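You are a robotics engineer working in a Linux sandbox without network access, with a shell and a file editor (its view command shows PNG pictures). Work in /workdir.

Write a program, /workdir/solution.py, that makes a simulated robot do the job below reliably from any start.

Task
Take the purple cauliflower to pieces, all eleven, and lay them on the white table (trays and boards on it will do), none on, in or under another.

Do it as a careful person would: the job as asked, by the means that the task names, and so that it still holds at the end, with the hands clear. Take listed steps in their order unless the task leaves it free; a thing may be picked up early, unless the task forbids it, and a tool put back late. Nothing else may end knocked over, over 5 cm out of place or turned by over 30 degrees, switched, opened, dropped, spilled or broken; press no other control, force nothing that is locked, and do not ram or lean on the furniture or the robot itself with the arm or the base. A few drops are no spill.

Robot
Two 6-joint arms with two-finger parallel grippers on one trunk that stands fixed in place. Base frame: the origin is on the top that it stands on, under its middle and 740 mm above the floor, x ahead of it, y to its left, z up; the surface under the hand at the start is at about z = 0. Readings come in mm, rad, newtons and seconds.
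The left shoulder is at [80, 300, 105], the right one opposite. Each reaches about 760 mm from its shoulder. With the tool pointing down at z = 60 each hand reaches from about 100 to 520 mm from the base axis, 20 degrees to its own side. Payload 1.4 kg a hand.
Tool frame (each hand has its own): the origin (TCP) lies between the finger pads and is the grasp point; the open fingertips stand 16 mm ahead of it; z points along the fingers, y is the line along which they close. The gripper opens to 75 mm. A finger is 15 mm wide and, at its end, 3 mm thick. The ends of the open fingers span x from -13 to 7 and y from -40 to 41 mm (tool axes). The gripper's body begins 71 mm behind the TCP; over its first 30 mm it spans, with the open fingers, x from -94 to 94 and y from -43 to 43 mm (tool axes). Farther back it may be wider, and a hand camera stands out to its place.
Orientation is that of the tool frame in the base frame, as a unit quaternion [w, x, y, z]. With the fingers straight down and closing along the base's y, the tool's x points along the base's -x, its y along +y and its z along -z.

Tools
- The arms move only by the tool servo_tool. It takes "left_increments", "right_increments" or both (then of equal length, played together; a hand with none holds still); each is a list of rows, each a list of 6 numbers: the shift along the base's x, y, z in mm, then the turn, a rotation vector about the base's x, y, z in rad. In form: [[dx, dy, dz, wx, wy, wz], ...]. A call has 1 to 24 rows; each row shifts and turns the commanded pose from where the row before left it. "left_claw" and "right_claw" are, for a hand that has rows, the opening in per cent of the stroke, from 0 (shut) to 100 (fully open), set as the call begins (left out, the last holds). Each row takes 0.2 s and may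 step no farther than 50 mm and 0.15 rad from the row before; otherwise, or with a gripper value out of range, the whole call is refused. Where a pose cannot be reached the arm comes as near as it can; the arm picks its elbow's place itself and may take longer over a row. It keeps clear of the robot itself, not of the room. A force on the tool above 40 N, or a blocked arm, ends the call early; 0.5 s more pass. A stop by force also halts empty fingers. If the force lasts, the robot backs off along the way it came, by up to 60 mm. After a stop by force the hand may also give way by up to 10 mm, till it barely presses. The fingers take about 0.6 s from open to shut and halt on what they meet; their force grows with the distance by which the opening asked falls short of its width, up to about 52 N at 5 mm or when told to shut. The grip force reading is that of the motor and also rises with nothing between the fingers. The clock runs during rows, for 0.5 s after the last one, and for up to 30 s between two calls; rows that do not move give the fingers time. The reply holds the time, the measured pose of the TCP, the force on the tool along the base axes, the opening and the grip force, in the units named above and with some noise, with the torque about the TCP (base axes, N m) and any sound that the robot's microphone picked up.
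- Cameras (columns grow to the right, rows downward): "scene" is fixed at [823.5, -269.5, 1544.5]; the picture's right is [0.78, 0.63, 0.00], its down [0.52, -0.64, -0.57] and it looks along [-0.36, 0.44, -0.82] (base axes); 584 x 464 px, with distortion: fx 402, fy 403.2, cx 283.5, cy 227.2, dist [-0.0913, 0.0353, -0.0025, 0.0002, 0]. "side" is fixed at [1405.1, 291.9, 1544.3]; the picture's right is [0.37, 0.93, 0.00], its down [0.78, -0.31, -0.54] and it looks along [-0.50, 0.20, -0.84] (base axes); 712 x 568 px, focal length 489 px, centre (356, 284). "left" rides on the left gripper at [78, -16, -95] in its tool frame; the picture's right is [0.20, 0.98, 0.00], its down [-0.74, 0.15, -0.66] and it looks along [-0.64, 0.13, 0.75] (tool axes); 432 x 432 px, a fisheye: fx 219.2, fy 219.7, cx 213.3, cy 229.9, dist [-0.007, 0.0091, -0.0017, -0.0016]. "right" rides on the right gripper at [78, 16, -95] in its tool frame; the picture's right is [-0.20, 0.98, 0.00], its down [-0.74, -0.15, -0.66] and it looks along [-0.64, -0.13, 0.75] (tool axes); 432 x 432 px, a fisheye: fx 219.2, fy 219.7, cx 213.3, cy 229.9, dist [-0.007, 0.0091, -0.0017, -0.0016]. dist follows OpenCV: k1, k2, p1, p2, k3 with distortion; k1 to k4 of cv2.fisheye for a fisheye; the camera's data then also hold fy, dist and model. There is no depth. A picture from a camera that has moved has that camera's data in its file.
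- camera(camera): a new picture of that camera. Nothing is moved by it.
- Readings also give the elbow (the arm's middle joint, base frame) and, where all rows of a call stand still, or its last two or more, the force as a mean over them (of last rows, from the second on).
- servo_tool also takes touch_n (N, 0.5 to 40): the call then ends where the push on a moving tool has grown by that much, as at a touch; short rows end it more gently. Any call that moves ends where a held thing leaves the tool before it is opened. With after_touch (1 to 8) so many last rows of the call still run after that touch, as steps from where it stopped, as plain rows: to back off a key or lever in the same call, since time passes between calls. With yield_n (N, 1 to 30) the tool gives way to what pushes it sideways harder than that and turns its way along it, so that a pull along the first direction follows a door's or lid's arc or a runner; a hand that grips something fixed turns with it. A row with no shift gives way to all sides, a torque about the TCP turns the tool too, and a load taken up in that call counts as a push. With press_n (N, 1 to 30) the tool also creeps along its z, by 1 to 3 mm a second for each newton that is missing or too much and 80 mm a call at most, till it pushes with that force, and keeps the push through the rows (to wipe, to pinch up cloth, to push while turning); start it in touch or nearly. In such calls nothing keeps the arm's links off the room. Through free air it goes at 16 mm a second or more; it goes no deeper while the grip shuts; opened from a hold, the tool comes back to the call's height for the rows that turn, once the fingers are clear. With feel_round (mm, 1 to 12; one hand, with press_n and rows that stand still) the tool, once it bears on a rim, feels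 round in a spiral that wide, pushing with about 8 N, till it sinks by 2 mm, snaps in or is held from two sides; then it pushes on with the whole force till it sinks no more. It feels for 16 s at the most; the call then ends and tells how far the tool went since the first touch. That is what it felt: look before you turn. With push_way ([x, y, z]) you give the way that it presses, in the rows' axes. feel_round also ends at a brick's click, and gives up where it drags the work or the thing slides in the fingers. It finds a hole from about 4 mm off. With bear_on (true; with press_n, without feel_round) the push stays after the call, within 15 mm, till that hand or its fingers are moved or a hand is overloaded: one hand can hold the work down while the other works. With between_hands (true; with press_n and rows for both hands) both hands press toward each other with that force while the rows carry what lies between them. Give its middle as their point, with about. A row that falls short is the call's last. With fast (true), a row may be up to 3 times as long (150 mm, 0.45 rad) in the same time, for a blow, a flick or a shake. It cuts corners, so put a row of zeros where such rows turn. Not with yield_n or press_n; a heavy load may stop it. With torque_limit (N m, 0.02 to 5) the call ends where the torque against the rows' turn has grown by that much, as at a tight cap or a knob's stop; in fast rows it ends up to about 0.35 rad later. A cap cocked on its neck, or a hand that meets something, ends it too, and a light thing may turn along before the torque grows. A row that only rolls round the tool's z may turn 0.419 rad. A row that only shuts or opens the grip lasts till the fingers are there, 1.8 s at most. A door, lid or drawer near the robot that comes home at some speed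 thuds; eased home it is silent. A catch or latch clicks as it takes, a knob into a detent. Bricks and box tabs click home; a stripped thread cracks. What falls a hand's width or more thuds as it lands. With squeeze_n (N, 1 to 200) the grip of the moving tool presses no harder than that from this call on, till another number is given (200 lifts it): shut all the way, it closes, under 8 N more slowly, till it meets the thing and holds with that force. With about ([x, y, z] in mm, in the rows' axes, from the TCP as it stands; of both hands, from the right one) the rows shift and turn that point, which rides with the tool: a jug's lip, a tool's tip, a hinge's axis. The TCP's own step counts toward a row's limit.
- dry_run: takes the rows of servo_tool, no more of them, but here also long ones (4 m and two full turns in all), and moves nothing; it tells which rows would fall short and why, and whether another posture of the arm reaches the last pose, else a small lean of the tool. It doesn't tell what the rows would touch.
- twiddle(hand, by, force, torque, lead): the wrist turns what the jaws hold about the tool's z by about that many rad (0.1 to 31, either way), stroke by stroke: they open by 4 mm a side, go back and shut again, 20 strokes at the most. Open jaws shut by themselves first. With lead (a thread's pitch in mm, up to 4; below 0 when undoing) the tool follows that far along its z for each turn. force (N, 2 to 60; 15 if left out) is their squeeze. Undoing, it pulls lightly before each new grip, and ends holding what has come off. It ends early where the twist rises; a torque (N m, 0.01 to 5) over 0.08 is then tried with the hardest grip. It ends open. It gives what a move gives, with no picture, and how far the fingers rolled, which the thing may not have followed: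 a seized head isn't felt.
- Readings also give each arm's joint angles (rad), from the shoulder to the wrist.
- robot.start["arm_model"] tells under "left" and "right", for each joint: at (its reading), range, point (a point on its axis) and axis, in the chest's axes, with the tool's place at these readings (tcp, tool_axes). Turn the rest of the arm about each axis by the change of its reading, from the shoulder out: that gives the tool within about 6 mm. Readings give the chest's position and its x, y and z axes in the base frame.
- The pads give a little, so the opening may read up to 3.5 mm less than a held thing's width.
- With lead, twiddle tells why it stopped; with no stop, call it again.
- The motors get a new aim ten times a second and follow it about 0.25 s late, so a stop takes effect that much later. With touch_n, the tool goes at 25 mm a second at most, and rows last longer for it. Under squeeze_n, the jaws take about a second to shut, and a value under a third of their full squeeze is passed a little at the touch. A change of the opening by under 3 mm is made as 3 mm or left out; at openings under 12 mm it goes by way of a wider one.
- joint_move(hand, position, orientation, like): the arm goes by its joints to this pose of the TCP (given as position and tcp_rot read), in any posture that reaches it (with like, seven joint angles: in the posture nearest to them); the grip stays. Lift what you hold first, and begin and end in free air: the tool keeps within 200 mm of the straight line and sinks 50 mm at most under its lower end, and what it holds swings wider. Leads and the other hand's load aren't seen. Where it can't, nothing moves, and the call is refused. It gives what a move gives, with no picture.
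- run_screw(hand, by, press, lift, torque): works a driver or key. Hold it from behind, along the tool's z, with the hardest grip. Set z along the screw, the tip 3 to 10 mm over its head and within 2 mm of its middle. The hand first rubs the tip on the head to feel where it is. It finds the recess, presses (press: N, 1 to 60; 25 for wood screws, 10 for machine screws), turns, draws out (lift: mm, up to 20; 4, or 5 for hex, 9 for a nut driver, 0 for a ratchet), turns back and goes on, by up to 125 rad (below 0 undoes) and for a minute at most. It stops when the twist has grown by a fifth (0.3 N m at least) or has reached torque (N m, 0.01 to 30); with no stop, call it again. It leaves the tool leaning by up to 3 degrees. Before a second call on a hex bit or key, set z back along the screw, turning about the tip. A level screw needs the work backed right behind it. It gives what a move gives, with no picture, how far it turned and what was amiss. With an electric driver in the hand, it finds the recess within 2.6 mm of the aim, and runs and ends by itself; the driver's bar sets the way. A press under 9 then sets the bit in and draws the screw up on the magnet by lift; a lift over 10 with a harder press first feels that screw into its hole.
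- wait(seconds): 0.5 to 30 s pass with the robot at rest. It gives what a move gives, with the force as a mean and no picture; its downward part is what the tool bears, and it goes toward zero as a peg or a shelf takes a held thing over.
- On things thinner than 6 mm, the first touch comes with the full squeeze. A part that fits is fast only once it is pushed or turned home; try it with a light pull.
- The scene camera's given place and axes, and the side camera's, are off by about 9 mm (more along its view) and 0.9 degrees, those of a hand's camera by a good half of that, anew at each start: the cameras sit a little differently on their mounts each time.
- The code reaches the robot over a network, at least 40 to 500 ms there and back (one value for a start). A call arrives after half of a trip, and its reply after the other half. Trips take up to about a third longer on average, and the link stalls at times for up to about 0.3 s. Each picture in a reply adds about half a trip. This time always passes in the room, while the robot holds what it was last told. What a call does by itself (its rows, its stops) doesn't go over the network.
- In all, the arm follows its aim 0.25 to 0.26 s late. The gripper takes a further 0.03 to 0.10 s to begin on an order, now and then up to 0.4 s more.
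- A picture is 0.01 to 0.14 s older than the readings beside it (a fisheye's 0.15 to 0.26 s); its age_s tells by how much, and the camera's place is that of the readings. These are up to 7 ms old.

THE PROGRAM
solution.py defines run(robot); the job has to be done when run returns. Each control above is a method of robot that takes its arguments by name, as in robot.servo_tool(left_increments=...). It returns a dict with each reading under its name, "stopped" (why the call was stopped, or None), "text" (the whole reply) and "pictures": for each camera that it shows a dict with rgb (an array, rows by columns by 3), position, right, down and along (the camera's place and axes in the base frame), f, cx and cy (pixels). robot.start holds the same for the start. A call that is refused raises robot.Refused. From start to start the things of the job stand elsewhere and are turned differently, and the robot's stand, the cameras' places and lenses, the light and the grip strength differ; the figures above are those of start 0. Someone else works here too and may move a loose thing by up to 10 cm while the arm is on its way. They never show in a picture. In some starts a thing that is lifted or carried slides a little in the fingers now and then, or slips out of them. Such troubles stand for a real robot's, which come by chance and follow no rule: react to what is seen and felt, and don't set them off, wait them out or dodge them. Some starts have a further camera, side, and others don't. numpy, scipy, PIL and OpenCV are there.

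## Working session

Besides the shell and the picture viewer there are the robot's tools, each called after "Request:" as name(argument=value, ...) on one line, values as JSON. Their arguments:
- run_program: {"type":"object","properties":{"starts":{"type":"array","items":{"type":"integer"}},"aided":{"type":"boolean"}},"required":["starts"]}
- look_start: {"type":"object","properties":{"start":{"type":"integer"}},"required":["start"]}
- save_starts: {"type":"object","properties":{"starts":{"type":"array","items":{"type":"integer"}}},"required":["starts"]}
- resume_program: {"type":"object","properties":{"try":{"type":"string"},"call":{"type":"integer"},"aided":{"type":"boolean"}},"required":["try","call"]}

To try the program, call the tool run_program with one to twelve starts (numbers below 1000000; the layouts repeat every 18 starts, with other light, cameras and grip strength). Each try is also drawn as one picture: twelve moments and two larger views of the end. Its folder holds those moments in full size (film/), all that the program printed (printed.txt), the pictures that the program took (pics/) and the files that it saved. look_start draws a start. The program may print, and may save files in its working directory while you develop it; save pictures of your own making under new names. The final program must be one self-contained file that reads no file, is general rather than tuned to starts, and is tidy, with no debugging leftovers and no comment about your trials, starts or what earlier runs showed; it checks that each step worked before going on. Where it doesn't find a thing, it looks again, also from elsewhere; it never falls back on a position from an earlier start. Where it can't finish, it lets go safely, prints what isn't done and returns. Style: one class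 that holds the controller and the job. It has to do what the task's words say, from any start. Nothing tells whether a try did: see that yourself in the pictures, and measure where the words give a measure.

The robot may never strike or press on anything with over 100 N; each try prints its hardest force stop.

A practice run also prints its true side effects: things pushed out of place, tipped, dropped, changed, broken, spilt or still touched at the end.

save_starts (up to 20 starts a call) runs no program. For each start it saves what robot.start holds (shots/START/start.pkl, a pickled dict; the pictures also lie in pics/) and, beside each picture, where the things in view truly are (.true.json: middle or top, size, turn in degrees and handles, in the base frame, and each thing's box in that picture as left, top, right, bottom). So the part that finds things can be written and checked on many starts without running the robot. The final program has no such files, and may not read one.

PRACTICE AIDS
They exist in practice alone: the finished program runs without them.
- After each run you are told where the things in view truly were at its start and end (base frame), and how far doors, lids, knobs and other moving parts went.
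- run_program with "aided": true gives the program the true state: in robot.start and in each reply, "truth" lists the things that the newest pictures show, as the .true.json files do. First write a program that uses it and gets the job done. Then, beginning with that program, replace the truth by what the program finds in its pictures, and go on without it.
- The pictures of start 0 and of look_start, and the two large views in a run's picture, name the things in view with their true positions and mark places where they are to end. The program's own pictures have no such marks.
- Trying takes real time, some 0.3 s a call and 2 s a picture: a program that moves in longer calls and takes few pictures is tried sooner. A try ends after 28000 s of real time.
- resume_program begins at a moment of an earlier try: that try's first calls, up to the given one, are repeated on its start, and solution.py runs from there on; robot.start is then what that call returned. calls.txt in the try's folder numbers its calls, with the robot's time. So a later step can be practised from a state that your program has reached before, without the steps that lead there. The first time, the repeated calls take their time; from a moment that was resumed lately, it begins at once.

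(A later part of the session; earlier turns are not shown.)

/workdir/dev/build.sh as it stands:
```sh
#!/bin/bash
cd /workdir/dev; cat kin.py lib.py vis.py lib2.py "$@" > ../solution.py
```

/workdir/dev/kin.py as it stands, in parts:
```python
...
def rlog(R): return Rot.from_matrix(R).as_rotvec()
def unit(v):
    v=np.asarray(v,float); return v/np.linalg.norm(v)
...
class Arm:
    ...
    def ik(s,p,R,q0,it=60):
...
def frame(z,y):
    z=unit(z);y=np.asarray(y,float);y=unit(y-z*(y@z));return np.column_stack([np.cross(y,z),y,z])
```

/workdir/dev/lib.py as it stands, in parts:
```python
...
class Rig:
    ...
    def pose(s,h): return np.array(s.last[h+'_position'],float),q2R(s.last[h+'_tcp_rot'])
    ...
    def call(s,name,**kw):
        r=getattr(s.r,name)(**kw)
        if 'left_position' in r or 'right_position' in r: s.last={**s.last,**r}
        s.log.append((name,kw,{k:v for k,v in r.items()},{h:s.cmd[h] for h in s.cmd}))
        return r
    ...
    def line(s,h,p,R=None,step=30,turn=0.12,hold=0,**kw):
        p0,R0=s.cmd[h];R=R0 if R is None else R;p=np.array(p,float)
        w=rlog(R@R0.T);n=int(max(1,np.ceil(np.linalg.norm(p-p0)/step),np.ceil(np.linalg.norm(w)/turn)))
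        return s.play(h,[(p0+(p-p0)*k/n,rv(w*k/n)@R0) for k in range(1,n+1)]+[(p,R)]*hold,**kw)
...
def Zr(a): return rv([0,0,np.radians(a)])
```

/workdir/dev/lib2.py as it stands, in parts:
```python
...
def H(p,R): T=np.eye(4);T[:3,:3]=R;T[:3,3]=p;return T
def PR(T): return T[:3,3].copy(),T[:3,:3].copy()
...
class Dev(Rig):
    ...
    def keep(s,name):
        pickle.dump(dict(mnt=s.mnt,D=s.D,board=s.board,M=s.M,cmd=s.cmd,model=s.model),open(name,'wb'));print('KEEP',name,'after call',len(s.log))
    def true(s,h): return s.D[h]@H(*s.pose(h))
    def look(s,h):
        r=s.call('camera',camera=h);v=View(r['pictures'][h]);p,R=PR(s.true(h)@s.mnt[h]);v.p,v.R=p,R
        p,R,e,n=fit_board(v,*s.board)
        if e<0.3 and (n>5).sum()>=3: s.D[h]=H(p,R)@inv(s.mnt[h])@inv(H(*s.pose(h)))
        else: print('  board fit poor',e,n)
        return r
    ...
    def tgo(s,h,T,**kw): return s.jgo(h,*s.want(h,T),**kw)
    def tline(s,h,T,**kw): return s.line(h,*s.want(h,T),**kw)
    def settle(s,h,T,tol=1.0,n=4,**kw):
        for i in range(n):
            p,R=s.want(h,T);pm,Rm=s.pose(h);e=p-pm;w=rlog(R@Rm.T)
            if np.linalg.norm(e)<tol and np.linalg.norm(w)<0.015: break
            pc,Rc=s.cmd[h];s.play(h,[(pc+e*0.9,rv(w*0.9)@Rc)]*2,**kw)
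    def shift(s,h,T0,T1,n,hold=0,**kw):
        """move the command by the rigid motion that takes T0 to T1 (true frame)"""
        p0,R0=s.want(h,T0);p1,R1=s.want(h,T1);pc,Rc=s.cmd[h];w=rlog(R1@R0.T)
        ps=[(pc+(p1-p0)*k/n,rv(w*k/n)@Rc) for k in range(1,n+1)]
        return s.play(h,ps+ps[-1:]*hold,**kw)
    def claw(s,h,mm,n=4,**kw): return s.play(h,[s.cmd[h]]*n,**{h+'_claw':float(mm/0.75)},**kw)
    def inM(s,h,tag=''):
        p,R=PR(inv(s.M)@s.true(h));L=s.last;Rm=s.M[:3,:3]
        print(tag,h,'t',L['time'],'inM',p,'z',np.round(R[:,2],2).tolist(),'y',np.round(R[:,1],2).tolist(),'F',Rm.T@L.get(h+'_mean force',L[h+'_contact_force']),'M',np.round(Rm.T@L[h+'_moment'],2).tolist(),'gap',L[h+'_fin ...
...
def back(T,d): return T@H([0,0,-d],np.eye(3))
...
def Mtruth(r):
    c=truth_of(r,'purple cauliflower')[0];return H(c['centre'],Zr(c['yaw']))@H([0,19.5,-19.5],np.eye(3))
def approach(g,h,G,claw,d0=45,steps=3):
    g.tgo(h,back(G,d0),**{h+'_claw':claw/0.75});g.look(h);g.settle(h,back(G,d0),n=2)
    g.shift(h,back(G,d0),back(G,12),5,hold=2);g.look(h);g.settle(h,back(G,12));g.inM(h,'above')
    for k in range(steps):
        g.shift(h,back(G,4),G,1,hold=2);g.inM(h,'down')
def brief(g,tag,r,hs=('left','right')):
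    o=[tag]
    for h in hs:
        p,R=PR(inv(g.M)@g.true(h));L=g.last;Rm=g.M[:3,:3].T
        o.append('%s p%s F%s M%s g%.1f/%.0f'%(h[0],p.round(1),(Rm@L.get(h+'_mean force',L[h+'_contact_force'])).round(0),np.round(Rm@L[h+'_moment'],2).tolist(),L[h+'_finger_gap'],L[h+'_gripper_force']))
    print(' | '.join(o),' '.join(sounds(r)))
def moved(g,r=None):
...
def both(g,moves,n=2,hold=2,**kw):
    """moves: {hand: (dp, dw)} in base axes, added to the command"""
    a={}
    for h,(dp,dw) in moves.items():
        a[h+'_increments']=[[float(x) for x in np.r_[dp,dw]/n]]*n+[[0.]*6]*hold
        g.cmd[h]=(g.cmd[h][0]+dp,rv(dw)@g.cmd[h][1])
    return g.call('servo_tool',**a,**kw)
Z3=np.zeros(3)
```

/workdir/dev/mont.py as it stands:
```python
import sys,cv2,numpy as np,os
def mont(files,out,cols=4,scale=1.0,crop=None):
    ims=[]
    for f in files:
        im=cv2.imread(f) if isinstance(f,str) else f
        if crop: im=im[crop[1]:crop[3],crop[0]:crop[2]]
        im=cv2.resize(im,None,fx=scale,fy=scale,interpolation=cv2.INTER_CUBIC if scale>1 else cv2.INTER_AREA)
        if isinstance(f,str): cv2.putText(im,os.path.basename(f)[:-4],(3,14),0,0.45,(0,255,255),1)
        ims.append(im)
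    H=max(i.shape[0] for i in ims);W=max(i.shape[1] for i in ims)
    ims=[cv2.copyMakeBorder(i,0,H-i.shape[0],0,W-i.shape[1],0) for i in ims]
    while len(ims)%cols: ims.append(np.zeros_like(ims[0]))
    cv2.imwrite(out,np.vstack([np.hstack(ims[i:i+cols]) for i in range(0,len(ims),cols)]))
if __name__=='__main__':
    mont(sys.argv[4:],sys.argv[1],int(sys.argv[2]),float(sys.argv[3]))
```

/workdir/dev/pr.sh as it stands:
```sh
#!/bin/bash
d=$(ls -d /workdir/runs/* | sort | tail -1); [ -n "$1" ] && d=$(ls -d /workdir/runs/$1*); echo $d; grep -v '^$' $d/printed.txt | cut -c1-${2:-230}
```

View /workdir/start0/pics/000_scene.png

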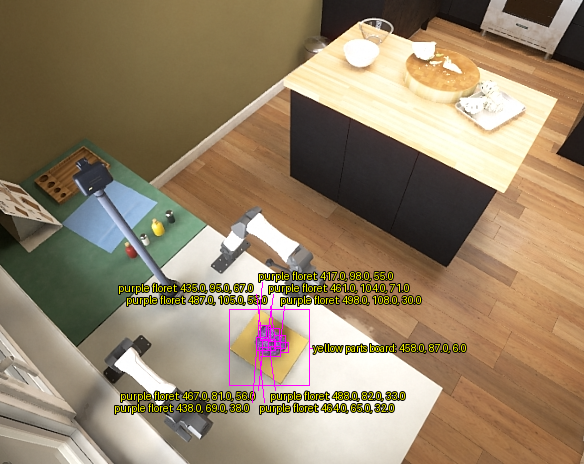

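```bash
cd /workdir; ls runs/*/pics | head -120; ls runs/012_start4 runs/012_start4/film; cat runs/012_start4/printed.txt | grep -v '^$' | cut -c1-250
```

```text
runs/002_start4/pics:
000_left.json
000_left.png
000_right.json
000_right.png
000_scene.json
000_scene.png
000_side.json
000_side.png
003_left.json
003_left.png
006_left.json
006_left.png
009_left.json
009_left.png
011_left.json
011_left.png
014_left.json
014_left.png
018_left.json
018_left.png
022_right.json
022_right.png
025_right.json
025_right.png
027_right.json
027_right.png
030_right.json
030_right.png
032_right.json
032_right.png
036_right.json
036_right.png

runs/003_start4/pics:
000_left.json
000_left.png
000_right.json
000_right.png
000_scene.json
000_scene.png
000_side.json
000_side.png

runs/004_start4/pics:
000_left.json
000_left.png
000_right.json
000_right.png
000_scene.json
000_scene.png
000_side.json
000_side.png
004_right.json
004_right.png
009_right.json
009_right.png
014_right.json
014_right.png
016_right.json
016_right.png
022_right.json
022_right.png
025_right.json
025_right.png
029_right.json
029_right.png
037_left.json
037_left.png
042_left.json
042_left.png
046_left.json
046_left.png
050_left.json
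050_left.png
052_left.json
052_left.png

runs/005_start7/pics:
000_left.json
000_left.png
000_right.json
000_right.png
000_scene.json
000_scene.png
000_side.json
000_side.png
005_left.json
005_left.png
006_right.json
006_right.png
008_left.json
008_left.png
009_right.json
009_right.png
012_left.json
012_left.png
013_right.json
013_right.png
015_left.json
015_left.png
016_right.json
016_right.png
019_left.json
019_left.png
020_right.json
020_right.png
025_right.json
025_right.png
027_right.json
027_right.png
030_right.json
030_right.png
033_right.json
033_right.png
035_right.json
035_right.png

runs/006_start4/pics:
000_left.json
runs/012_start4:
calls.txt
film
film.png
pics
printed.txt
solution.py

runs/012_start4/film:
00_58s.png
01_64s.png
02_64s.png
03_70s.png
04_70s.png
05_76s.png
06_76s.png
07_82s.png
08_82s.png
09_88s.png
10_88s.png
11_91s.png
pull | l p[ 68.  -24.3  57.4] F[0. 0. 2.] M[-0.08, -0.03, 0.07] g30.6/22 | r p[-50.3 -12.   18.3] F[-2.  0.  3.] M[-0.02, 0.03, -0.1] g20.4/53 
twist 0 1 | l p[ 68.4 -24.5  57.6] F[0. 1. 1.] M[-0.47, -0.02, -0.12] g30.6/22 | r p[-50.  -12.1  18.6] F[-2. -1.  3.] M[0.18, -0.1, -0.12] g20.4/52 
twist 1 5 | l p[ 69.4 -24.7  58. ] F[1. 1. 0.] M[-0.51, -0.06, -0.16] g30.6/23 | r p[-49.1 -12.5  19.3] F[-2. -0.  2.] M[0.12, -0.09, -0.04] g20.1/52 
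twist 2 9 | l p[ 70.5 -24.6  57.5] F[2. 3. 1.] M[-0.6, -0.01, -0.2] g30.9/23 | r p[-49.  -12.7  19.5] F[-2. -1.  2.] M[0.21, -0.1, -0.03] g20.1/52 
   core [  2. -22.  20.] 87.0 3 10 odd: []
twist 3 14 | l p[ 70.8 -24.3  57.4] F[2. 3. 2.] M[-0.65, -0.02, -0.2] g31.3/25 | r p[-49.  -12.9  19.7] F[-2. -1.  2.] M[0.19, -0.09, -0.07] g20.1/52 
twist 4 18 | l p[ 71.  -24.1  57.1] F[4. 4. 3.] M[-0.76, -0.03, -0.23] g31.3/28 | r p[-48.9 -13.4  19.7] F[-3. -1.  4.] M[0.25, -0.09, -0.02] g20.1/51 
twist 5 22 | l p[ 71.5 -22.8  56.6] F[4. 3. 2.] M[-0.78, -0.0, -0.32] g31.6/28 | r p[-49.  -13.6  19.8] F[-4. -1.  4.] M[0.24, -0.05, 0.0] g20.1/51 
   core [  2. -23.  22.] 88.0 4 10 odd: []
twist 6 27 | l p[ 71.8 -21.7  56.4] F[4. 4. 3.] M[-0.71, 0.04, -0.39] g32.0/26 | r p[-49.  -13.9  19.8] F[-4. -2.  4.] M[0.24, -0.07, 0.07] g20.1/52 
twist 7 29 | l p[ 71.7 -22.3  57.2] F[4. 5. 3.] M[-1.07, -0.1, -0.59] g32.3/27 | r p[-49.  -14.4  20.6] F[-6. -2.  7.] M[0.32, -0.05, 0.03] g20.1/52 
twist 8 31 | l p[ 71.3 -23.   58.7] F[5. 6. 5.] M[-1.38, -0.35, -0.68] g32.6/30 | r p[-49.7 -15.5  22.4] F[-8. -2.  9.] M[0.53, 0.02, 0.0] g20.1/50 
   core [  2. -25.  24.] 90.0 7 10 odd: []
twist 9 41 | l p[ 70. -23.  60.] F[3. 3. 3.] M[-0.49, 0.1, -0.3] g32.3/20 | r p[-50.3 -18.1  21.9] F[-6. -1.  5.] M[0.0, -0.04, -0.01] g19.4/46 heard: pop
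twist 10 44 | l p[ 69.4 -22.8  61.2] F[4. 3. 4.] M[-0.72, 0.09, -0.42] g32.0/23 | r p[-50.7 -18.6  21.7] F[-7. -1.  8.] M[-0.0, -0.11, 0.06] g19.0/45 
twist 11 48 | l p[ 68.7 -22.4  63. ] F[5. 4. 5.] M[-0.75, 0.15, -0.48] g32.0/24 | r p[-51.6 -19.4  21.7] F[-9. -1.  8.] M[0.05, -0.12, 0.03] g18.4/61 
   core [  0. -26.  22.] 94.0 7 10 odd: [([51, -27, 53], 93.0, 27)]
twist 12 52 | l p[ 68.2 -22.6  64.9] F[5. 3. 5.] M[-0.8, 0.12, -0.56] g32.3/24 | r p[-51.8 -19.9  21.6] F[-10.  -1.   9.] M[-0.01, -0.13, 0.08] g18.0/59 
twist 13 56 | l p[ 67.6 -23.1  66.8] F[6. 4. 6.] M[-0.88, 0.09, -0.61] g32.3/25 | r p[-52.2 -20.6  22.1] F[-10.  -2.  10.] M[-0.03, -0.19, 0.17] g18.0/58 
   core [  0. -27.  24.] 96.0 9 10 odd: [([51, -26, 57], 94.0, 36)]
```

```bash
cd /workdir; python3 dev/mont.py tmp/m.png 4 1 $(ls runs/004_start4/pics/*.png | grep -v 000_ | head -12); cat runs/012_start4/calls.txt | tail -25
```

```text
34 53.2 s camera
35 57.3 s servo_tool
36 57.8 s camera
37 58.5 s camera
38 60.5 s servo_tool
39 62.4 s servo_tool
40 64.2 s servo_tool
41 66.0 s servo_tool
42 67.7 s servo_tool
43 68.2 s camera
44 70.2 s servo_tool
45 72.0 s servo_tool
46 73.8 s servo_tool
47 74.3 s camera
48 76.3 s servo_tool
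49 78.1 s servo_tool
50 79.9 s servo_tool
51 80.4 s camera
52 82.4 s servo_tool
53 84.2 s servo_tool
54 85.9 s servo_tool
55 86.4 s camera
56 88.4 s servo_tool
57 90.2 s servo_tool
58 90.7 s camera
```

View /workdir/tmp/m.png

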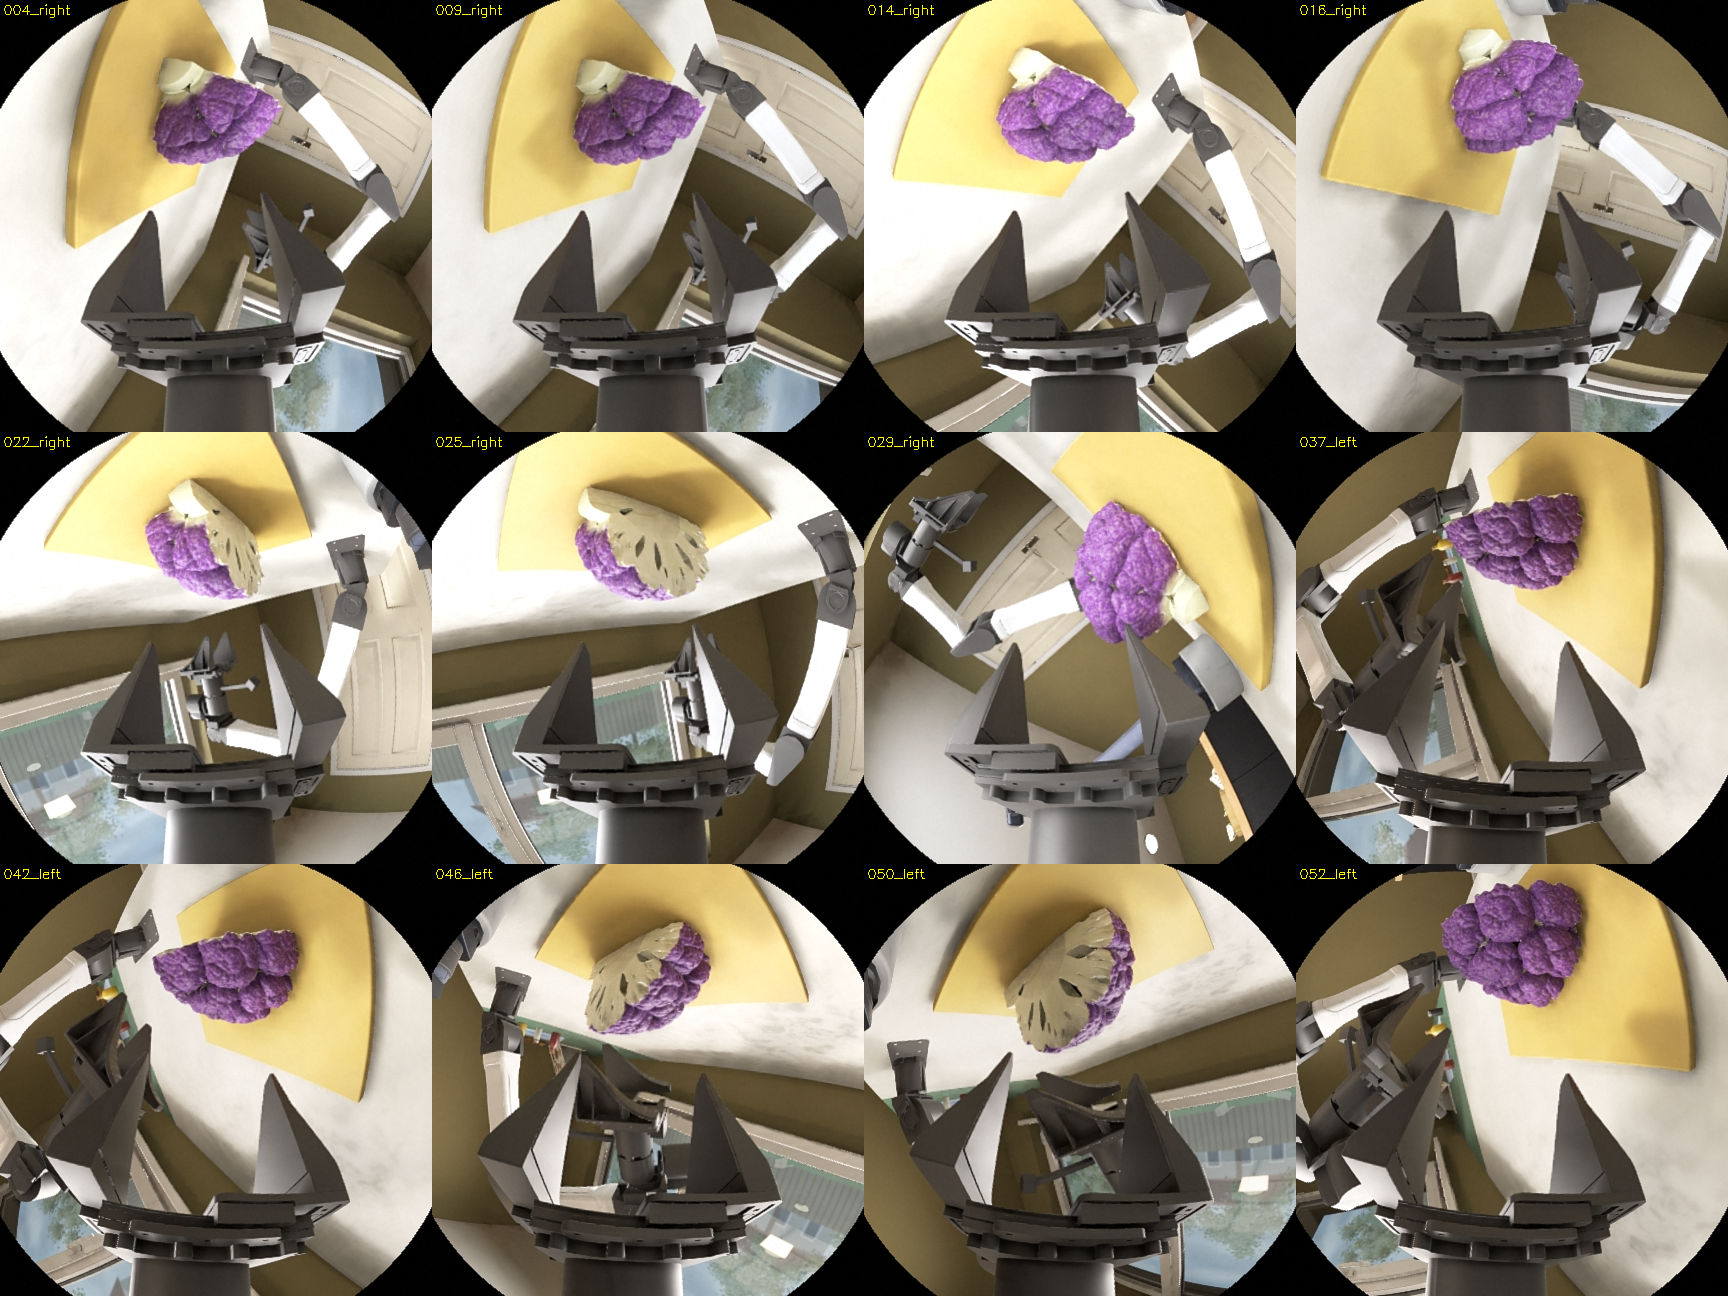

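```bash
cd /workdir; cat > dev/e8.py <<'EOF'
def run(robot):
    g=Dev(robot,'/workdir/dev/s_B8.pkl');M=g.M
    h='left'
    r=g.claw('right',0,4,squeeze_n=200)
    r=g.claw(h,0,6,squeeze_n=38);brief(g,'sq',r)
    u=-g.true(h)[:3,2];R0=g.pose(h)[1]
    for k in range(12):
        r=both(g,{'left':(Z3,-u*0.08)});brief(g,'twist %d %.0f'%(k,np.degrees(rlog(g.pose(h)[1]@R0.T)@u)),r)
        if k%3==2: moved(g,g.call('camera',camera='left'))
        if r['stopped'] or r['left_finger_gap']<8 or 'pop' in r['text']: break
    moved(g,g.call('camera',camera='left'))
    print('\n'*2500)
EOF
dev/build.sh e8.py
```

```text
(no output)
```

Request:
resume_program(try="008_start4", call=37, aided=true)

```text
start 4: the program ran to its end; ended at 88 s after 19 calls; force stops 0; side effects: cf core broken; floret p2 broken; cf board is still touched; cf core is still touched; floret p2 is still touched; floret p4 is still touched; picture: runs/014_start4/film.png
truly, at the start (base frame, mm): white table top [345.0, -31.0, 0.0], turned 90.0 degrees; purple cauliflower middle [179.0, -9.0, 31.0], turned 85.0 degrees; purple floret middle [184.0, 53.0, 30.0], turned 85.0 degrees; purple floret middle [184.0, 41.0, 55.0], turned 85.0 degrees; purple floret middle [207.0, 39.0, 33.0], turned 85.0 degrees; purple floret middle [181.0, 16.0, 71.0], turned 85.0 degrees; purple floret middle [205.0, 17.0, 56.0], turned 85.0 degrees; purple floret middle [220.0, 12.0, 32.0], turned 85.0 degrees; purple floret middle [186.0, -12.0, 67.0], turned 85.0 degrees; purple floret middle [213.0, -13.0, 38.0], turned 85.0 degrees; purple floret middle [180.0, -29.0, 55.0], turned 85.0 degrees; purple floret middle [199.0, -30.0, 35.0], turned 85.0 degrees; yellow parts board middle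 [198.0, 10.0, 6.0], turned -95.0 degrees
truly, at the end (base frame, mm): white table top [345.0, -31.0, 0.0], turned 90.0 degrees; purple cauliflower middle [191.0, -4.0, 33.0], turned 81.0 degrees; purple floret middle [201.0, 57.0, 31.0], turned 81.0 degrees; purple floret middle [198.0, 46.0, 57.0], turned 81.0 degrees; purple floret middle [223.0, 42.0, 38.0], turned 81.0 degrees; purple floret middle [191.0, 21.0, 72.0], turned 81.0 degrees; purple floret middle [216.0, 21.0, 61.0], turned 81.0 degrees; purple floret middle [234.0, 14.0, 39.0], turned 81.0 degrees; purple floret middle [194.0, -7.0, 70.0], turned 81.0 degrees; purple floret middle [224.0, -10.0, 44.0], turned 81.0 degrees; purple floret middle [189.0, -23.0, 57.0], turned 81.0 degrees; purple floret middle [210.0, -27.0, 39.0], turned 81.0 degrees; yellow parts board middle [199.0, 10.0, 6.0], turned -95.0 degrees
```

```bash
cd /workdir; dev/pr.sh
```

```text
/workdir/runs/014_start4
sq | l p[ 66.9 -23.4  57.4] F[5. 1. 6.] M[-0.29, -0.03, -0.06] g27.5/31 | r p[-50.3 -11.9  18.4] F[-4. -0.  4.] M[0.08, -0.05, -0.08] g20.4/53 
twist 0 -3 | l p[ 66.4 -24.2  58.2] F[4. 1. 6.] M[-0.15, 0.0, 0.17] g27.2/33 | r p[-50.3 -11.9  18.4] F[-3.  0.  3.] M[-0.02, -0.05, -0.29] g20.4/52 
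twist 1 -7 | l p[ 65.6 -24.2  58.8] F[ 3. -0.  6.] M[0.09, -0.04, 0.26] g27.2/33 | r p[-50.3 -12.1  18.4] F[-3.  1.  3.] M[-0.27, 0.01, -0.28] g20.1/52 
twist 2 -9 | l p[ 65.4 -24.1  59. ] F[ 2. -1.  6.] M[0.39, -0.03, 0.49] g27.2/33 | r p[-50.4 -12.2  18.4] F[-2.  2.  3.] M[-0.55, 0.06, -0.38] g20.1/52 
   core [  1. -22.  20.] 86.0 1 10 odd: []
twist 3 -12 | l p[ 65.1 -24.3  59. ] F[ 2. -2.  7.] M[0.59, 0.02, 0.63] g27.2/33 | r p[-50.3 -13.   18.6] F[-1.  3.  1.] M[-0.67, 0.02, -0.46] g20.1/52 
twist 4 -16 | l p[ 63.9 -24.9  59.4] F[ 1. -2.  6.] M[0.86, -0.02, 0.79] g27.5/35 | r p[-50.7 -13.7  18.3] F[-1.  2.  1.] M[-0.72, 0.09, -0.45] g20.1/52 
twist 5 -22 | l p[ 63.2 -24.5  60.4] F[ 1. -2.  6.] M[0.66, -0.07, 0.54] g27.9/37 | r p[-50.8 -13.8  18.2] F[-1.  2.  1.] M[-0.49, -0.07, -0.34] g20.1/52 
   core [  0. -23.  18.] 86.0 0 10 odd: []
twist 6 -27 | l p[ 62.6 -24.1  61.2] F[ 1. -1.  7.] M[0.67, -0.02, 0.48] g28.2/39 | r p[-50.9 -14.   18.2] F[-1.  2.  1.] M[-0.46, -0.12, -0.31] g20.1/52 
twist 7 -32 | l p[ 61.8 -23.5  61.8] F[3. 1. 9.] M[0.6, -0.03, 0.49] g28.2/39 | r p[-51.  -14.1  18.1] F[-2.  1.  1.] M[-0.42, -0.17, -0.39] g20.1/52 
twist 8 -35 | l p[ 61.5 -23.5  62.1] F[ 0. -0.  7.] M[0.89, -0.12, 0.68] g27.9/38 | r p[-51.  -14.1  18. ] F[-1.  3.  2.] M[-0.68, 0.0, -0.44] g20.1/52 
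   core [  0. -24.  18.] 85.0 1 10 odd: []
twist 9 -37 | l p[ 61.4 -23.9  62.3] F[ 0. -2.  7.] M[1.21, 0.05, 0.93] g27.9/38 | r p[-51.1 -14.6  18. ] F[-1.  4.  2.] M[-0.9, 0.2, -0.61] g20.1/52 
twist 10 -41 | l p[ 61.2 -25.7  63. ] F[ 0. -2.  8.] M[1.29, 0.13, 1.02] g28.2/39 | r p[-50.9 -15.2  18. ] F[-1.  4.  4.] M[-0.96, 0.27, -0.77] g20.7/55 
twist 11 -44 | l p[ 60.6 -28.6  63.6] F[-1. -3.  6.] M[1.41, 0.19, 1.28] g28.2/39 | r p[-51.6 -18.5  18.1] F[0. 4. 2.] M[-1.14, 0.35, -0.94] g21.4/60 
   core [ -1. -31.  20.] 81.0 7 10 odd: []
   core [ -1. -31.  20.] 81.0 8 10 odd: []
```

```bash
cd /workdir; cat > dev/e8.py <<'EOF'
def run(robot):
    g=Dev(robot,'/workdir/dev/s_B8.pkl');M=g.M
    h='left'
    r=g.claw('right',0,4,squeeze_n=45)
    r=g.claw(h,0,6,squeeze_n=36);brief(g,'sq',r)
    u=M[:3,:3]@unit([0.68,-0.25,0.68])
    for k in range(16):
        r=both(g,{'left':(u*7,Z3),'right':(-u*7,Z3)});brief(g,'pull %d'%k,r)
        if k%3==2: moved(g,g.call('camera',camera='left'))
        if r['stopped'] or r['left_finger_gap']<8 or 'pop' in r['text']: break
    moved(g,g.call('camera',camera='left'))
    print('\n'*2500)
EOF
dev/build.sh e8.py
```

```text
(no output)
```

Request:
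resume_program(try="008_start4", call=37, aided=true)

```text
start 4: the program ran to its end; ended at 79 s after 12 calls; force stops 0; side effects: floret p2 broken; floret p2 is still touched; picture: runs/015_start4/film.png
truly, at the start (base frame, mm): white table top [345.0, -31.0, 0.0], turned 90.0 degrees; purple cauliflower middle [179.0, -9.0, 31.0], turned 85.0 degrees; purple floret middle [184.0, 53.0, 30.0], turned 85.0 degrees; purple floret middle [184.0, 41.0, 55.0], turned 85.0 degrees; purple floret middle [207.0, 39.0, 33.0], turned 85.0 degrees; purple floret middle [181.0, 16.0, 71.0], turned 85.0 degrees; purple floret middle [205.0, 17.0, 56.0], turned 85.0 degrees; purple floret middle [220.0, 12.0, 32.0], turned 85.0 degrees; purple floret middle [186.0, -12.0, 67.0], turned 85.0 degrees; purple floret middle [213.0, -13.0, 38.0], turned 85.0 degrees; purple floret middle [180.0, -29.0, 55.0], turned 85.0 degrees; purple floret middle [199.0, -30.0, 35.0], turned 85.0 degrees; yellow parts board middle [198.0, 10.0, 6.0], turned -95.0 degrees
truly, at the end (base frame, mm): white table top [345.0, -31.0, 0.0], turned 90.0 degrees; purple cauliflower middle [185.0, 35.0, 39.0], turned 85.0 degrees; purple floret middle [191.0, 96.0, 45.0], turned 85.0 degrees; purple floret middle [195.0, 81.0, 68.0], turned 85.0 degrees; purple floret middle [214.0, 82.0, 43.0], turned 85.0 degrees; purple floret middle [193.0, 54.0, 81.0], turned 85.0 degrees; purple floret middle [215.0, 57.0, 63.0], turned 85.0 degrees; purple floret middle [226.0, 55.0, 37.0], turned 85.0 degrees; purple floret middle [197.0, 27.0, 73.0], turned 85.0 degrees; purple floret middle [220.0, 30.0, 41.0], turned 85.0 degrees; purple floret middle [190.0, 12.0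, 59.0], turned 85.0 degrees; purple floret middle [206.0, 13.0, 37.0], turned 85.0 degrees; yellow parts board middle [198.0, 10.0, 6.0], turned -95.0 degrees
```

```bash
cd /workdir; dev/pr.sh
```

```text
/workdir/runs/015_start4
sq | l p[ 66.8 -23.5  57.3] F[5. 1. 7.] M[-0.34, -0.09, -0.03] g27.5/31 | r p[-50.3 -11.9  18.3] F[-3. -0.  3.] M[0.08, -0.03, -0.12] g21.1/46 
pull 0 | l p[ 68.  -25.6  58.1] F[1. 1. 2.] M[-0.41, -0.09, 0.1] g27.2/33 | r p[-50.3 -12.   18.1] F[-1. -1.  4.] M[0.15, 0.08, -0.25] g21.1/46 
pull 1 | l p[ 70.5 -28.   58.3] F[-3.  2. -1.] M[-0.43, -0.12, 0.15] g27.2/33 | r p[-48.4 -14.5  17.9] F[ 2. -1.  2.] M[0.22, 0.16, -0.28] g21.1/46 
pull 2 | l p[ 74.  -29.3  58.4] F[-5.  2. -3.] M[-0.47, -0.06, 0.21] g27.2/33 | r p[-46.  -15.3  17.6] F[ 5. -2.  2.] M[0.39, 0.08, -0.32] g21.1/45 
   core [  7. -25.  20.] 86.0 2 10 odd: []
pull 3 | l p[ 78.6 -28.7  60.9] F[-6.  2. -5.] M[-0.39, 0.02, 0.28] g27.2/33 | r p[-42.4 -15.5  19.8] F[ 7. -2.  1.] M[0.38, -0.02, -0.33] g21.1/45 
pull 4 | l p[ 83.5 -30.2  64.6] F[-6.  1. -6.] M[-0.24, -0.0, 0.35] g27.2/32 | r p[-39.2 -16.7  23.6] F[ 7. -1.  2.] M[0.23, -0.15, -0.36] g20.1/40 
pull 5 | l p[ 87.  -31.5  68.4] F[-7.  1. -7.] M[-0.2, -0.01, 0.35] g27.2/32 | r p[-37.4 -17.3  27.1] F[ 8. -1.  3.] M[0.25, -0.17, -0.38] g20.1/38 
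   core [ 19. -26.  30.] 88.0 7 10 odd: []
pull 6 | l p[101.2 -31.1  72.2] F[-1.  0. -3.] M[-0.06, 0.01, -0.03] g26.5/35 | r p[-49.2 -12.6  16.2] F[1. 0. 6.] M[0.01, 0.03, 0.04] g0.0/0 stopped in row 4 (right hand): the held thing left the tool; the commanded pose is now t
   core [ 36. -23.  26.] 85.0 11 10 odd: []
```

```bash
cd /workdir; for n in 009 010 011 013; do dev/pr.sh $n 200; sed -n '/^def run/,$p' runs/${n}_start4/solution.py | head -12; done
```

```text
/workdir/runs/009_start4
hard | l p[ 66.8 -23.9  57.8] F[5. 2. 7.] M[-0.43, -0.14, -0.15] g21.4/51 | r p[-50.1 -11.9  18.4] F[-3. -0.  4.] M[0.02, -0.09, -0.03] g20.4/53 
pull 0 | l p[ 67. -25.  58.] F[3. 2. 5.] M[-0.49, -0.14, -0.18] g21.4/51 | r p[-50.2 -12.1  18.5] F[-3. -1.  3.] M[0.12, -0.01, -0.06] g20.4/53 
pull 1 | l p[ 67.2 -25.5  58.3] F[2. 1. 4.] M[-0.47, -0.11, -0.15] g21.4/51 | r p[-50.2 -12.4  18.8] F[-3. -1.  3.] M[0.06, -0.08, -0.04] g20.4/53 
pull 2 | l p[ 67.7 -25.8  58.5] F[-0.  1.  1.] M[-0.43, -0.09, -0.01] g21.4/50 | r p[-50.1 -12.4  18.9] F[-2. -1.  2.] M[0.13, 0.01, -0.04] g20.4/53 
   core [  1. -22.  20.] 86.0 2 ABCDEFGHIJ []
pull 3 | l p[ 68.2 -26.3  59.1] F[-2.  1. -1.] M[-0.35, -0.11, 0.01] g21.1/50 | r p[-49.5 -12.6  19.1] F[ 0. -0.  1.] M[0.18, 0.05, -0.07] g20.4/53 
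pull 4 | l p[ 69.9 -26.6  59.9] F[-3.  1. -2.] M[-0.3, -0.06, 0.05] g21.1/50 | r p[-48.4 -13.2  20.2] F[ 1. -0.  0.] M[0.25, 0.12, -0.14] g20.4/52 
pull 5 | l p[ 71.9 -25.4  60.9] F[-4.  0. -2.] M[-0.18, 0.04, 0.18] g21.1/50 | r p[-46.4 -12.4  21.5] F[ 2. -0. -1.] M[0.19, 0.12, -0.18] g20.1/52 
   core [  5. -22.  22.] 87.0 4 ABCDEFGHIJ []
pull 6 | l p[ 73.9 -24.7  62. ] F[-4.  0. -3.] M[-0.2, 0.01, 0.28] g21.1/50 | r p[-44.8 -12.2  22.5] F[ 2.  0. -0.] M[0.15, 0.16, -0.14] g20.1/53 
pull 7 | l p[ 75.7 -25.1  62.9] F[-4.  1. -3.] M[-0.26, -0.03, 0.18] g21.1/49 | r p[-43.3 -12.7  23.4] F[ 3.  0. -0.] M[0.27, 0.18, -0.16] g20.1/52 
pull 8 | l p[ 77.7 -24.7  64.6] F[-4.  0. -4.] M[-0.21, 0.04, 0.19] g21.1/50 | r p[-41.6 -12.4  24.5] F[ 3.  0. -0.] M[0.23, 0.04, -0.17] g20.1/51 
   core [ 11. -22.  26.] 88.0 4 ABCDEFGHIJ []
pull 9 | l p[ 80.  -24.9  66.4] F[-4.  1. -4.] M[-0.21, 0.02, 0.23] g21.1/50 | r p[-39.7 -12.8  26. ] F[ 3. -0. -0.] M[0.23, 0.08, -0.19] g20.1/51 
def run(robot):
    g=Dev(robot,'/workdir/dev/s_B8.pkl');M=g.M
    h='left'
    g.claw('right',0,4,squeeze_n=200);r=g.claw(h,0,4,squeeze_n=200);brief(g,'hard',r)
    T=g.true(h)
    for k in range(10):
        T1=back(T,3)
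        r=g.shift(h,T,T1,2,hold=2);T=T1;brief(g,'pull %d'%k,r)
        if k%3==2: moved(g,g.call('camera',camera='left'))
    print('\n'*2500)
/workdir/runs/010_start4
hard | l p[ 67. -23.  57.] F[4. 1. 5.] M[-0.11, 0.01, -0.03] g30.6/22 | r p[-50.3 -12.1  18.2] F[-3.  0.  3.] M[-0.02, -0.02, -0.05] g20.4/53 
pull 0 | l p[ 67.9 -24.1  57.3] F[2. 1. 3.] M[-0.07, 0.01, 0.08] g30.6/22 | r p[-50.5 -12.8  18.5] F[-2.  0.  4.] M[0.02, 0.06, -0.15] g20.4/53 
pull 1 | l p[ 69.5 -25.4  58.1] F[-2.  0. -1.] M[-0.16, -0.08, 0.2] g30.6/22 | r p[-49.1 -14.   17.8] F[0. 0. 4.] M[0.08, 0.22, -0.19] g20.4/53 
pull 2 | l p[ 73.1 -26.1  59.5] F[-5. -0. -3.] M[-0.15, -0.05, 0.3] g30.3/21 | r p[-46.3 -15.   18.7] F[4. 0. 0.] M[0.11, 0.19, -0.24] g20.4/52 
   core [  6. -23.  20.] 87.0 2 ABCDEFGHIJ []
pull 3 | l p[ 77.7 -26.5  61.6] F[-5.  0. -4.] M[-0.19, -0.09, 0.4] g30.3/21 | r p[-42.2 -16.2  20.2] F[6. 0. 1.] M[0.21, 0.13, -0.29] g20.4/53 
pull 4 | l p[ 80.4 -28.   65.8] F[-6.  0. -5.] M[-0.16, -0.03, 0.39] g30.3/22 | r p[-39.6 -18.2  22.1] F[7. 0. 1.] M[0.18, 0.1, -0.28] g20.4/52 
pull 5 | l p[ 82.6 -28.5  70.7] F[-7. -0. -5.] M[-0.22, -0.04, 0.41] g30.3/21 | r p[-37.6 -19.1  24.3] F[8. 0. 1.] M[0.19, 0.13, -0.3] g20.4/52 
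   core [ 16. -27.  30.] 88.0 4 CFGHIJ [('A', [61.0, -19.0, 22.0], 88.0, 4), ('B', [49.0, -22.0, 46.0], 88.0, 4), ('D', [22.0, -21.0, 60.0], 88.0, 4), ('E', [26.0, -45.0, 46.0], 88.0, 4)]
pull 6 | l p[ 86.3 -29.3  76.1] F[-8. -0. -6.] M[-0.25, -0.05, 0.43] g30.3/22 | r p[-34.2 -20.7  28. ] F[9. 0. 2.] M[0.24, 0.1, -0.3] g20.4/52 
pull 7 | l p[ 88.4 -30.   80.5] F[-9. -0. -7.] M[-0.29, -0.07, 0.45] g30.6/22 | r p[-32.4 -22.3  30.9] F[10.  0.  3.] M[0.27, 0.08, -0.34] g20.1/52 
pull 8 | l p[ 91.7 -30.9  84.6] F[-10.  -0.  -7.] M[-0.35, -0.07, 0.5] g30.6/23 | r p[-30.  -24.1  33.4] F[10.  1.  3.] M[0.26, 0.05, -0.33] g20.1/52 
   core [ 25. -30.  42.] 88.0 5 FGHIJ [('A', [62.0, -19.0, 24.0], 88.0, 5), ('B', [49.0, -21.0, 48.0], 88.0, 5), ('C', [50.0, -44.0, 26.0], 88.0, 5), ('D', [22.0, -20.0, 60.0], 88.0, 5), ('E', [27.0, 
pull 9 | l p[ 94.4 -32.2  90. ] F[-10.  -0.  -8.] M[-0.37, -0.12, 0.48] g30.6/24 | r p[-28.1 -26.   37. ] F[11.  0.  4.] M[0.29, 0.05, -0.36] g20.1/52 
pull 10 | l p[ 96.9 -32.5  94.7] F[-12.  -0.  -8.] M[-0.39, -0.09, 0.47] g30.6/24 | r p[-26.4 -27.1  40. ] F[12.  1.  4.] M[0.36, 0.07, -0.35] g20.1/52 
pull 11 | l p[100.3 -33.7  98. ] F[-12.  -1.  -9.] M[-0.43, -0.05, 0.44] g30.9/24 | r p[-24.6 -29.5  43.7] F[13.  1.  5.] M[0.36, -0.05, -0.34] g20.1/51 
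   core [ 32. -35.  56.] 89.0 6 HJ [('A', [62.0, -19.0, 24.0], 89.0, 6), ('B', [49.0, -21.0, 48.0], 89.0, 6), ('C', [49.0, -44.0, 26.0], 89.0, 6), ('D', [21.0, -19.0, 60.0], 89.0, 6), ('E', [26.0, -43
   core [ 32. -35.  56.] 89.0 6 HJ [('A', [62.0, -19.0, 24.0], 89.0, 6), ('B', [49.0, -21.0, 48.0], 89.0, 6), ('C', [49.0, -44.0, 26.0], 89.0, 6), ('D', [22.0, -19.0, 60.0], 89.0, 6), ('E', [26.0, -43
def run(robot):
    g=Dev(robot,'/workdir/dev/s_B8.pkl');M=g.M
    h='left'
    r=g.claw('right',0,4,squeeze_n=200);brief(g,'hard',r)
    u=-g.true(h)[:3,2]
    for k in range(12):
        r=both(g,{'left':(u*6,Z3),'right':(-u*4,Z3)});brief(g,'pull %d'%k,r)
        if k%3==2: moved(g,g.call('camera',camera='left'))
        if r['stopped'] or r['left_finger_gap']<8: break
    moved(g,g.call('camera',camera='left'))
    print('\n'*2500)
/workdir/runs/011_start4
pull | l p[ 92.1 -33.2  88.7] F[-12.  -1.  -9.] M[-0.36, -0.01, 0.44] g30.9/24 | r p[-32.4 -30.7  33.7] F[13.  1.  5.] M[0.35, -0.09, -0.31] g20.1/52 
pull 0 | l p[ 94.8 -34.3  93. ] F[-14.  -1. -11.] M[-0.43, -0.05, 0.48] g30.9/25 | r p[-30.8 -32.8  36.8] F[14.  1.  6.] M[0.39, -0.16, -0.32] g20.1/51 
pull 1 | l p[ 97.5 -36.2  97.8] F[-15.  -1. -11.] M[-0.5, 0.0, 0.46] g30.9/26 | r p[-29.3 -36.1  40.5] F[15.  2.  7.] M[0.4, -0.15, -0.32] g20.1/52 
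pull 2 | l p[100.7 -37.5 103.4] F[-17.  -2. -12.] M[-0.47, -0.06, 0.51] g31.3/26 | r p[-28.5 -38.2  43.2] F[17.  2.  8.] M[0.43, -0.2, -0.3] g20.1/52 
pull 3 | l p[116.5 -29.1 110.5] F[-15.  -2. -11.] M[0.05, -0.06, 0.0] g16.3/0 | r p[-40.  -42.3  33. ] F[17.  2. 10.] M[0.12, 1.03, -0.21] g0.0/0 stops so far: 1, the hardest at 60 N stopped in row 4 
   core [ 40. -68.  20.] 110.0 0 10 odd: []
def run(robot):
    g=Dev(robot,'/workdir/dev/s_B8.pkl');M=g.M
    h='left'
    r=g.claw('right',0,4,squeeze_n=200)
    u=-g.true(h)[:3,2]
    r=both(g,{'left':(u*60,Z3),'right':(-u*60,Z3)},n=12);brief(g,'pull',r)
    for k in range(14):
        p=g.pose(h)[0]
        r=both(g,{'left':(u*7,Z3),'right':(-u*7,Z3)});brief(g,'pull %d'%k,r)
        if r['stopped'] or r['left_finger_gap']<8 or np.linalg.norm(g.pose(h)[0]-p)>25: break
    moved(g,g.call('camera',camera='left'));g.call('camera',camera='right');g.call('camera',camera='scene')
    print('\n'*2500)
/workdir/runs/013_start4
open 6 | l p[ 68.1 -21.8  59. ] F[ 1. -0.  1.] M[-0.05, -0.01, 0.04] g39.8/1 | r p[-49.9 -11.3  18.5] F[-2.  0.  2.] M[-0.04, -0.01, 0.01] g20.4/53 taken
   core [  1. -20.  20.] 87.0 1 10 odd: []
  shut | l p[ 68.2 -21.1  59.5] F[-1. -1.  0.] M[-0.03, -0.02, 0.04] g33.7/8 | r p[-49.9 -11.2  18.5] F[-1.  1.  1.] M[-0.1, -0.05, 0.0] g20.4/53 
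open 0 | l p[ 67.4 -20.8  59.8] F[-1. -1.  1.] M[0.01, -0.05, 0.0] g39.8/1 | r p[-49.8 -11.   18.5] F[-1.  1.  1.] M[-0.12, 0.01, 0.01] g20.4/53 taken
   core [  1. -20.  20.] 87.0 1 10 odd: []
  shut | l p[ 67.3 -20.5  59.6] F[ 2. -0.  3.] M[-0.03, 0.01, -0.01] g33.0/9 | r p[-49.8 -11.   18.5] F[-2.  0.  1.] M[-0.1, 0.0, 0.03] g20.4/53 
open -6 | l p[ 66.8 -21.6  56.6] F[ 0. -0.  1.] M[-0.18, -0.11, 0.18] g39.8/0 | r p[-50.2 -11.1  18.4] F[-1.  0.  1.] M[-0.21, -0.05, -0.17] g20.1/52 taken
   core [  1. -20.  20.] 87.0 1 10 odd: []
  shut | l p[ 66.  -21.9  55.8] F[11.  1. 13.] M[-0.15, -0.06, 0.12] g37.7/6 | r p[-50.9 -11.3  18.5] F[-5.  1.  6.] M[-0.23, -0.01, -0.1] g20.1/52 
KEEP /workdir/dev/s_B2.pkl after call 18
def run(robot):
    g=Dev(robot,'/workdir/dev/s_B8.pkl');M=g.M
    h='left'
    r=g.claw('right',0,4,squeeze_n=200)
    r=g.claw(h,40,4);g.look(h)
    G=M@H([66,-20,57],frame([-1,0,-1],[0,-1,0]))
    for d in(6,0,-6,-12,-18,-24):
        g.settle(h,back(G,d),n=2);r=g.look(h);brief(g,'open %d'%d,r);moved(g,r)
        r=g.claw(h,0,7,squeeze_n=10);brief(g,'  shut',r)
        r=g.claw(h,40,4)
        if np.linalg.norm(g.last['left_contact_force'])>12: break
    g.keep('/workdir/dev/s_B2.pkl')
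```

```bash
cd /workdir; cat > dev/an6.py <<'EOF'
import sys;sys.path.insert(0,'dev')
exec(open('dev/kin.py').read());exec(open('dev/lib.py').read());exec(open('dev/vis.py').read());exec(open('dev/lib2.py').read())
import json
for s in range(18):
    st=pickle.load(open('shots/%d/start.pkl'%s,'rb'))
    th=json.load(open('shots/%d/pics/000_scene.true.json'%s))['things']
    c=[t for t in th if t['name']=='purple cauliflower']
    b=[t for t in th if 'board' in t['name']][0]
    M=H(np.array(b['centre'])+[0,0,6],Zr(b['yaw']+180))@H([-20.6,37.4,0],np.eye(3))
    o=[]
    for h in('left','right'):
        a=Arm(st['arm_model'][h],np.array([0,0,105.]))
        for ang in(50,60):
            A=np.radians(ang);G=M@H([-38,-13,18],frame([np.cos(A),0,-np.sin(A)],[0,-1,0]))
            q,e=min((a.ik(*PR(G),q0) for q0 in(a.at,a.at+[0,0,0,0,0,1.5],a.at-[0,0,0,0,0,1.5])),key=lambda x:x[1])
            o.append('%s%d %s'%(h[0],ang,np.degrees(q[3:]).round() if e<1 else 'no'))
    print(s,M[:2,3].round(),round(b['yaw']+180),(G[:3,0]).round(1),o,'side' in st['pictures'])
print(np.degrees(a.rng))
EOF
python3 dev/an6.py
```

```text
0 [435. 123.] 4 [0.9 0.1 0.5] ['l50 no', 'l60 no', 'r50 no', 'r60 no'] True
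1 [168. -31.] 87 [0.  0.9 0.5] ['l50 no', 'l60 no', 'r50 no', 'r60 no'] True
2 [184. -43.] 114 [-0.4  0.8  0.5] ['l50 no', 'l60 no', 'r50 [34. 50. 92.]', 'r60 [38. 60. 97.]'] True
3 [176.  62.] 93 [-0.   0.9  0.5] ['l50 no', 'l60 no', 'r50 no', 'r60 no'] True
4 [159.  -7.] 85 [0.1 0.9 0.5] ['l50 no', 'l60 no', 'r50 no', 'r60 no'] True
5 [ 174. -144.] 93 [-0.   0.9  0.5] ['l50 no', 'l60 no', 'r50 [47. 51. 75.]', 'r60 [49. 60. 86.]'] True
6 [184.  -3.] 100 [-0.2  0.9  0.5] ['l50 no', 'l60 no', 'r50 no', 'r60 no'] True
7 [158.  46.] 83 [0.1 0.9 0.5] ['l50 no', 'l60 no', 'r50 no', 'r60 no'] True
8 [ 180. -155.] 91 [-0.   0.9  0.5] ['l50 no', 'l60 no', 'r50 [49. 52. 71.]', 'r60 [51. 60. 82.]'] True
9 [163. -67.] 92 [-0.   0.9  0.5] ['l50 no', 'l60 no', 'r50 [ 24.  53. 118.]', 'r60 no'] True
10 [175.  -8.] 92 [-0.   0.9  0.5] ['l50 no', 'l60 no', 'r50 no', 'r60 no'] True
11 [165.  59.] 78 [0.2 0.8 0.5] ['l50 no', 'l60 [ 86. 102. -21.]', 'r50 no', 'r60 no'] True
12 [ 363. -117.] 189 [-0.9 -0.1  0.5] ['l50 no', 'l60 no', 'r50 no', 'r60 no'] True
13 [182.  -3.] 98 [-0.1  0.9  0.5] ['l50 no', 'l60 no', 'r50 no', 'r60 no'] True
14 [182. -47.] 95 [-0.1  0.9  0.5] ['l50 no', 'l60 no', 'r50 [ 19.  53. 118.]', 'r60 no'] True
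15 [176. -43.] 95 [-0.1  0.9  0.5] ['l50 no', 'l60 no', 'r50 no', 'r60 no'] True
16 [180.   1.] 107 [-0.3  0.8  0.5] ['l50 no', 'l60 no', 'r50 [ 19.  53. 114.]', 'r60 [ 28.  63. 117.]'] True
17 [168. -12.] 104 [-0.2  0.8  0.5] ['l50 no', 'l60 no', 'r50 [ 17.  53. 118.]', 'r60 no'] True
[[-148.  173.]
 [ -88.  118.]
 [   2.  175.]
 [ -88.   88.]
 [   2.  178.]
 [-118.  118.]]
```

```bash
cd /workdir; cat > dev/e9.py <<'EOF'
def run(robot):
    g=Dev(robot);M=g.M
    a=np.radians(55)
    G=M@H([-39,-13,17],frame([np.cos(a),0,-np.sin(a)],[0,-1,0]))
    h='right'
    g.tgo(h,H([0,0,40],np.eye(3))@back(G,35),right_claw=54);g.look(h);g.inM(h)
    g.tline(h,back(G,35),hold=2);g.look(h);g.settle(h,back(G,35));g.look(h);g.inM(h);g.settle(h,back(G,35));g.inM(h)
    g.shift(h,back(G,35),back(G,8),6,hold=2);g.look(h);g.settle(h,back(G,8),n=2);g.inM(h)
    g.shift(h,back(G,8),G,3,hold=2);g.settle(h,G,n=2);r=g.look(h);g.inM(h,'at stem');moved(g,r)
    r=g.claw(h,0,8,squeeze_n=45);g.inM(h,'closed');r=g.look(h);moved(g,r);g.inM(h)
    g.keep('/workdir/dev/s2_hold.pkl')
    M=g.M=Mtruth(r)
    h='left'
    G=M@H([66,-21,57],frame([-1,0,-1],[0,-1,0]))
    g.line(h,[330,200,150])
    approach(g,h,G,50,steps=4)
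    g.look(h);g.inM(h)
    g.claw(h,0,8,squeeze_n=25);g.inM(h,'closed');moved(g,g.look(h));g.look('right')
    g.keep('/workdir/dev/s2_B.pkl')
    print('\n'*2500)
EOF
dev/build.sh e9.py
```

```text
(no output)
```

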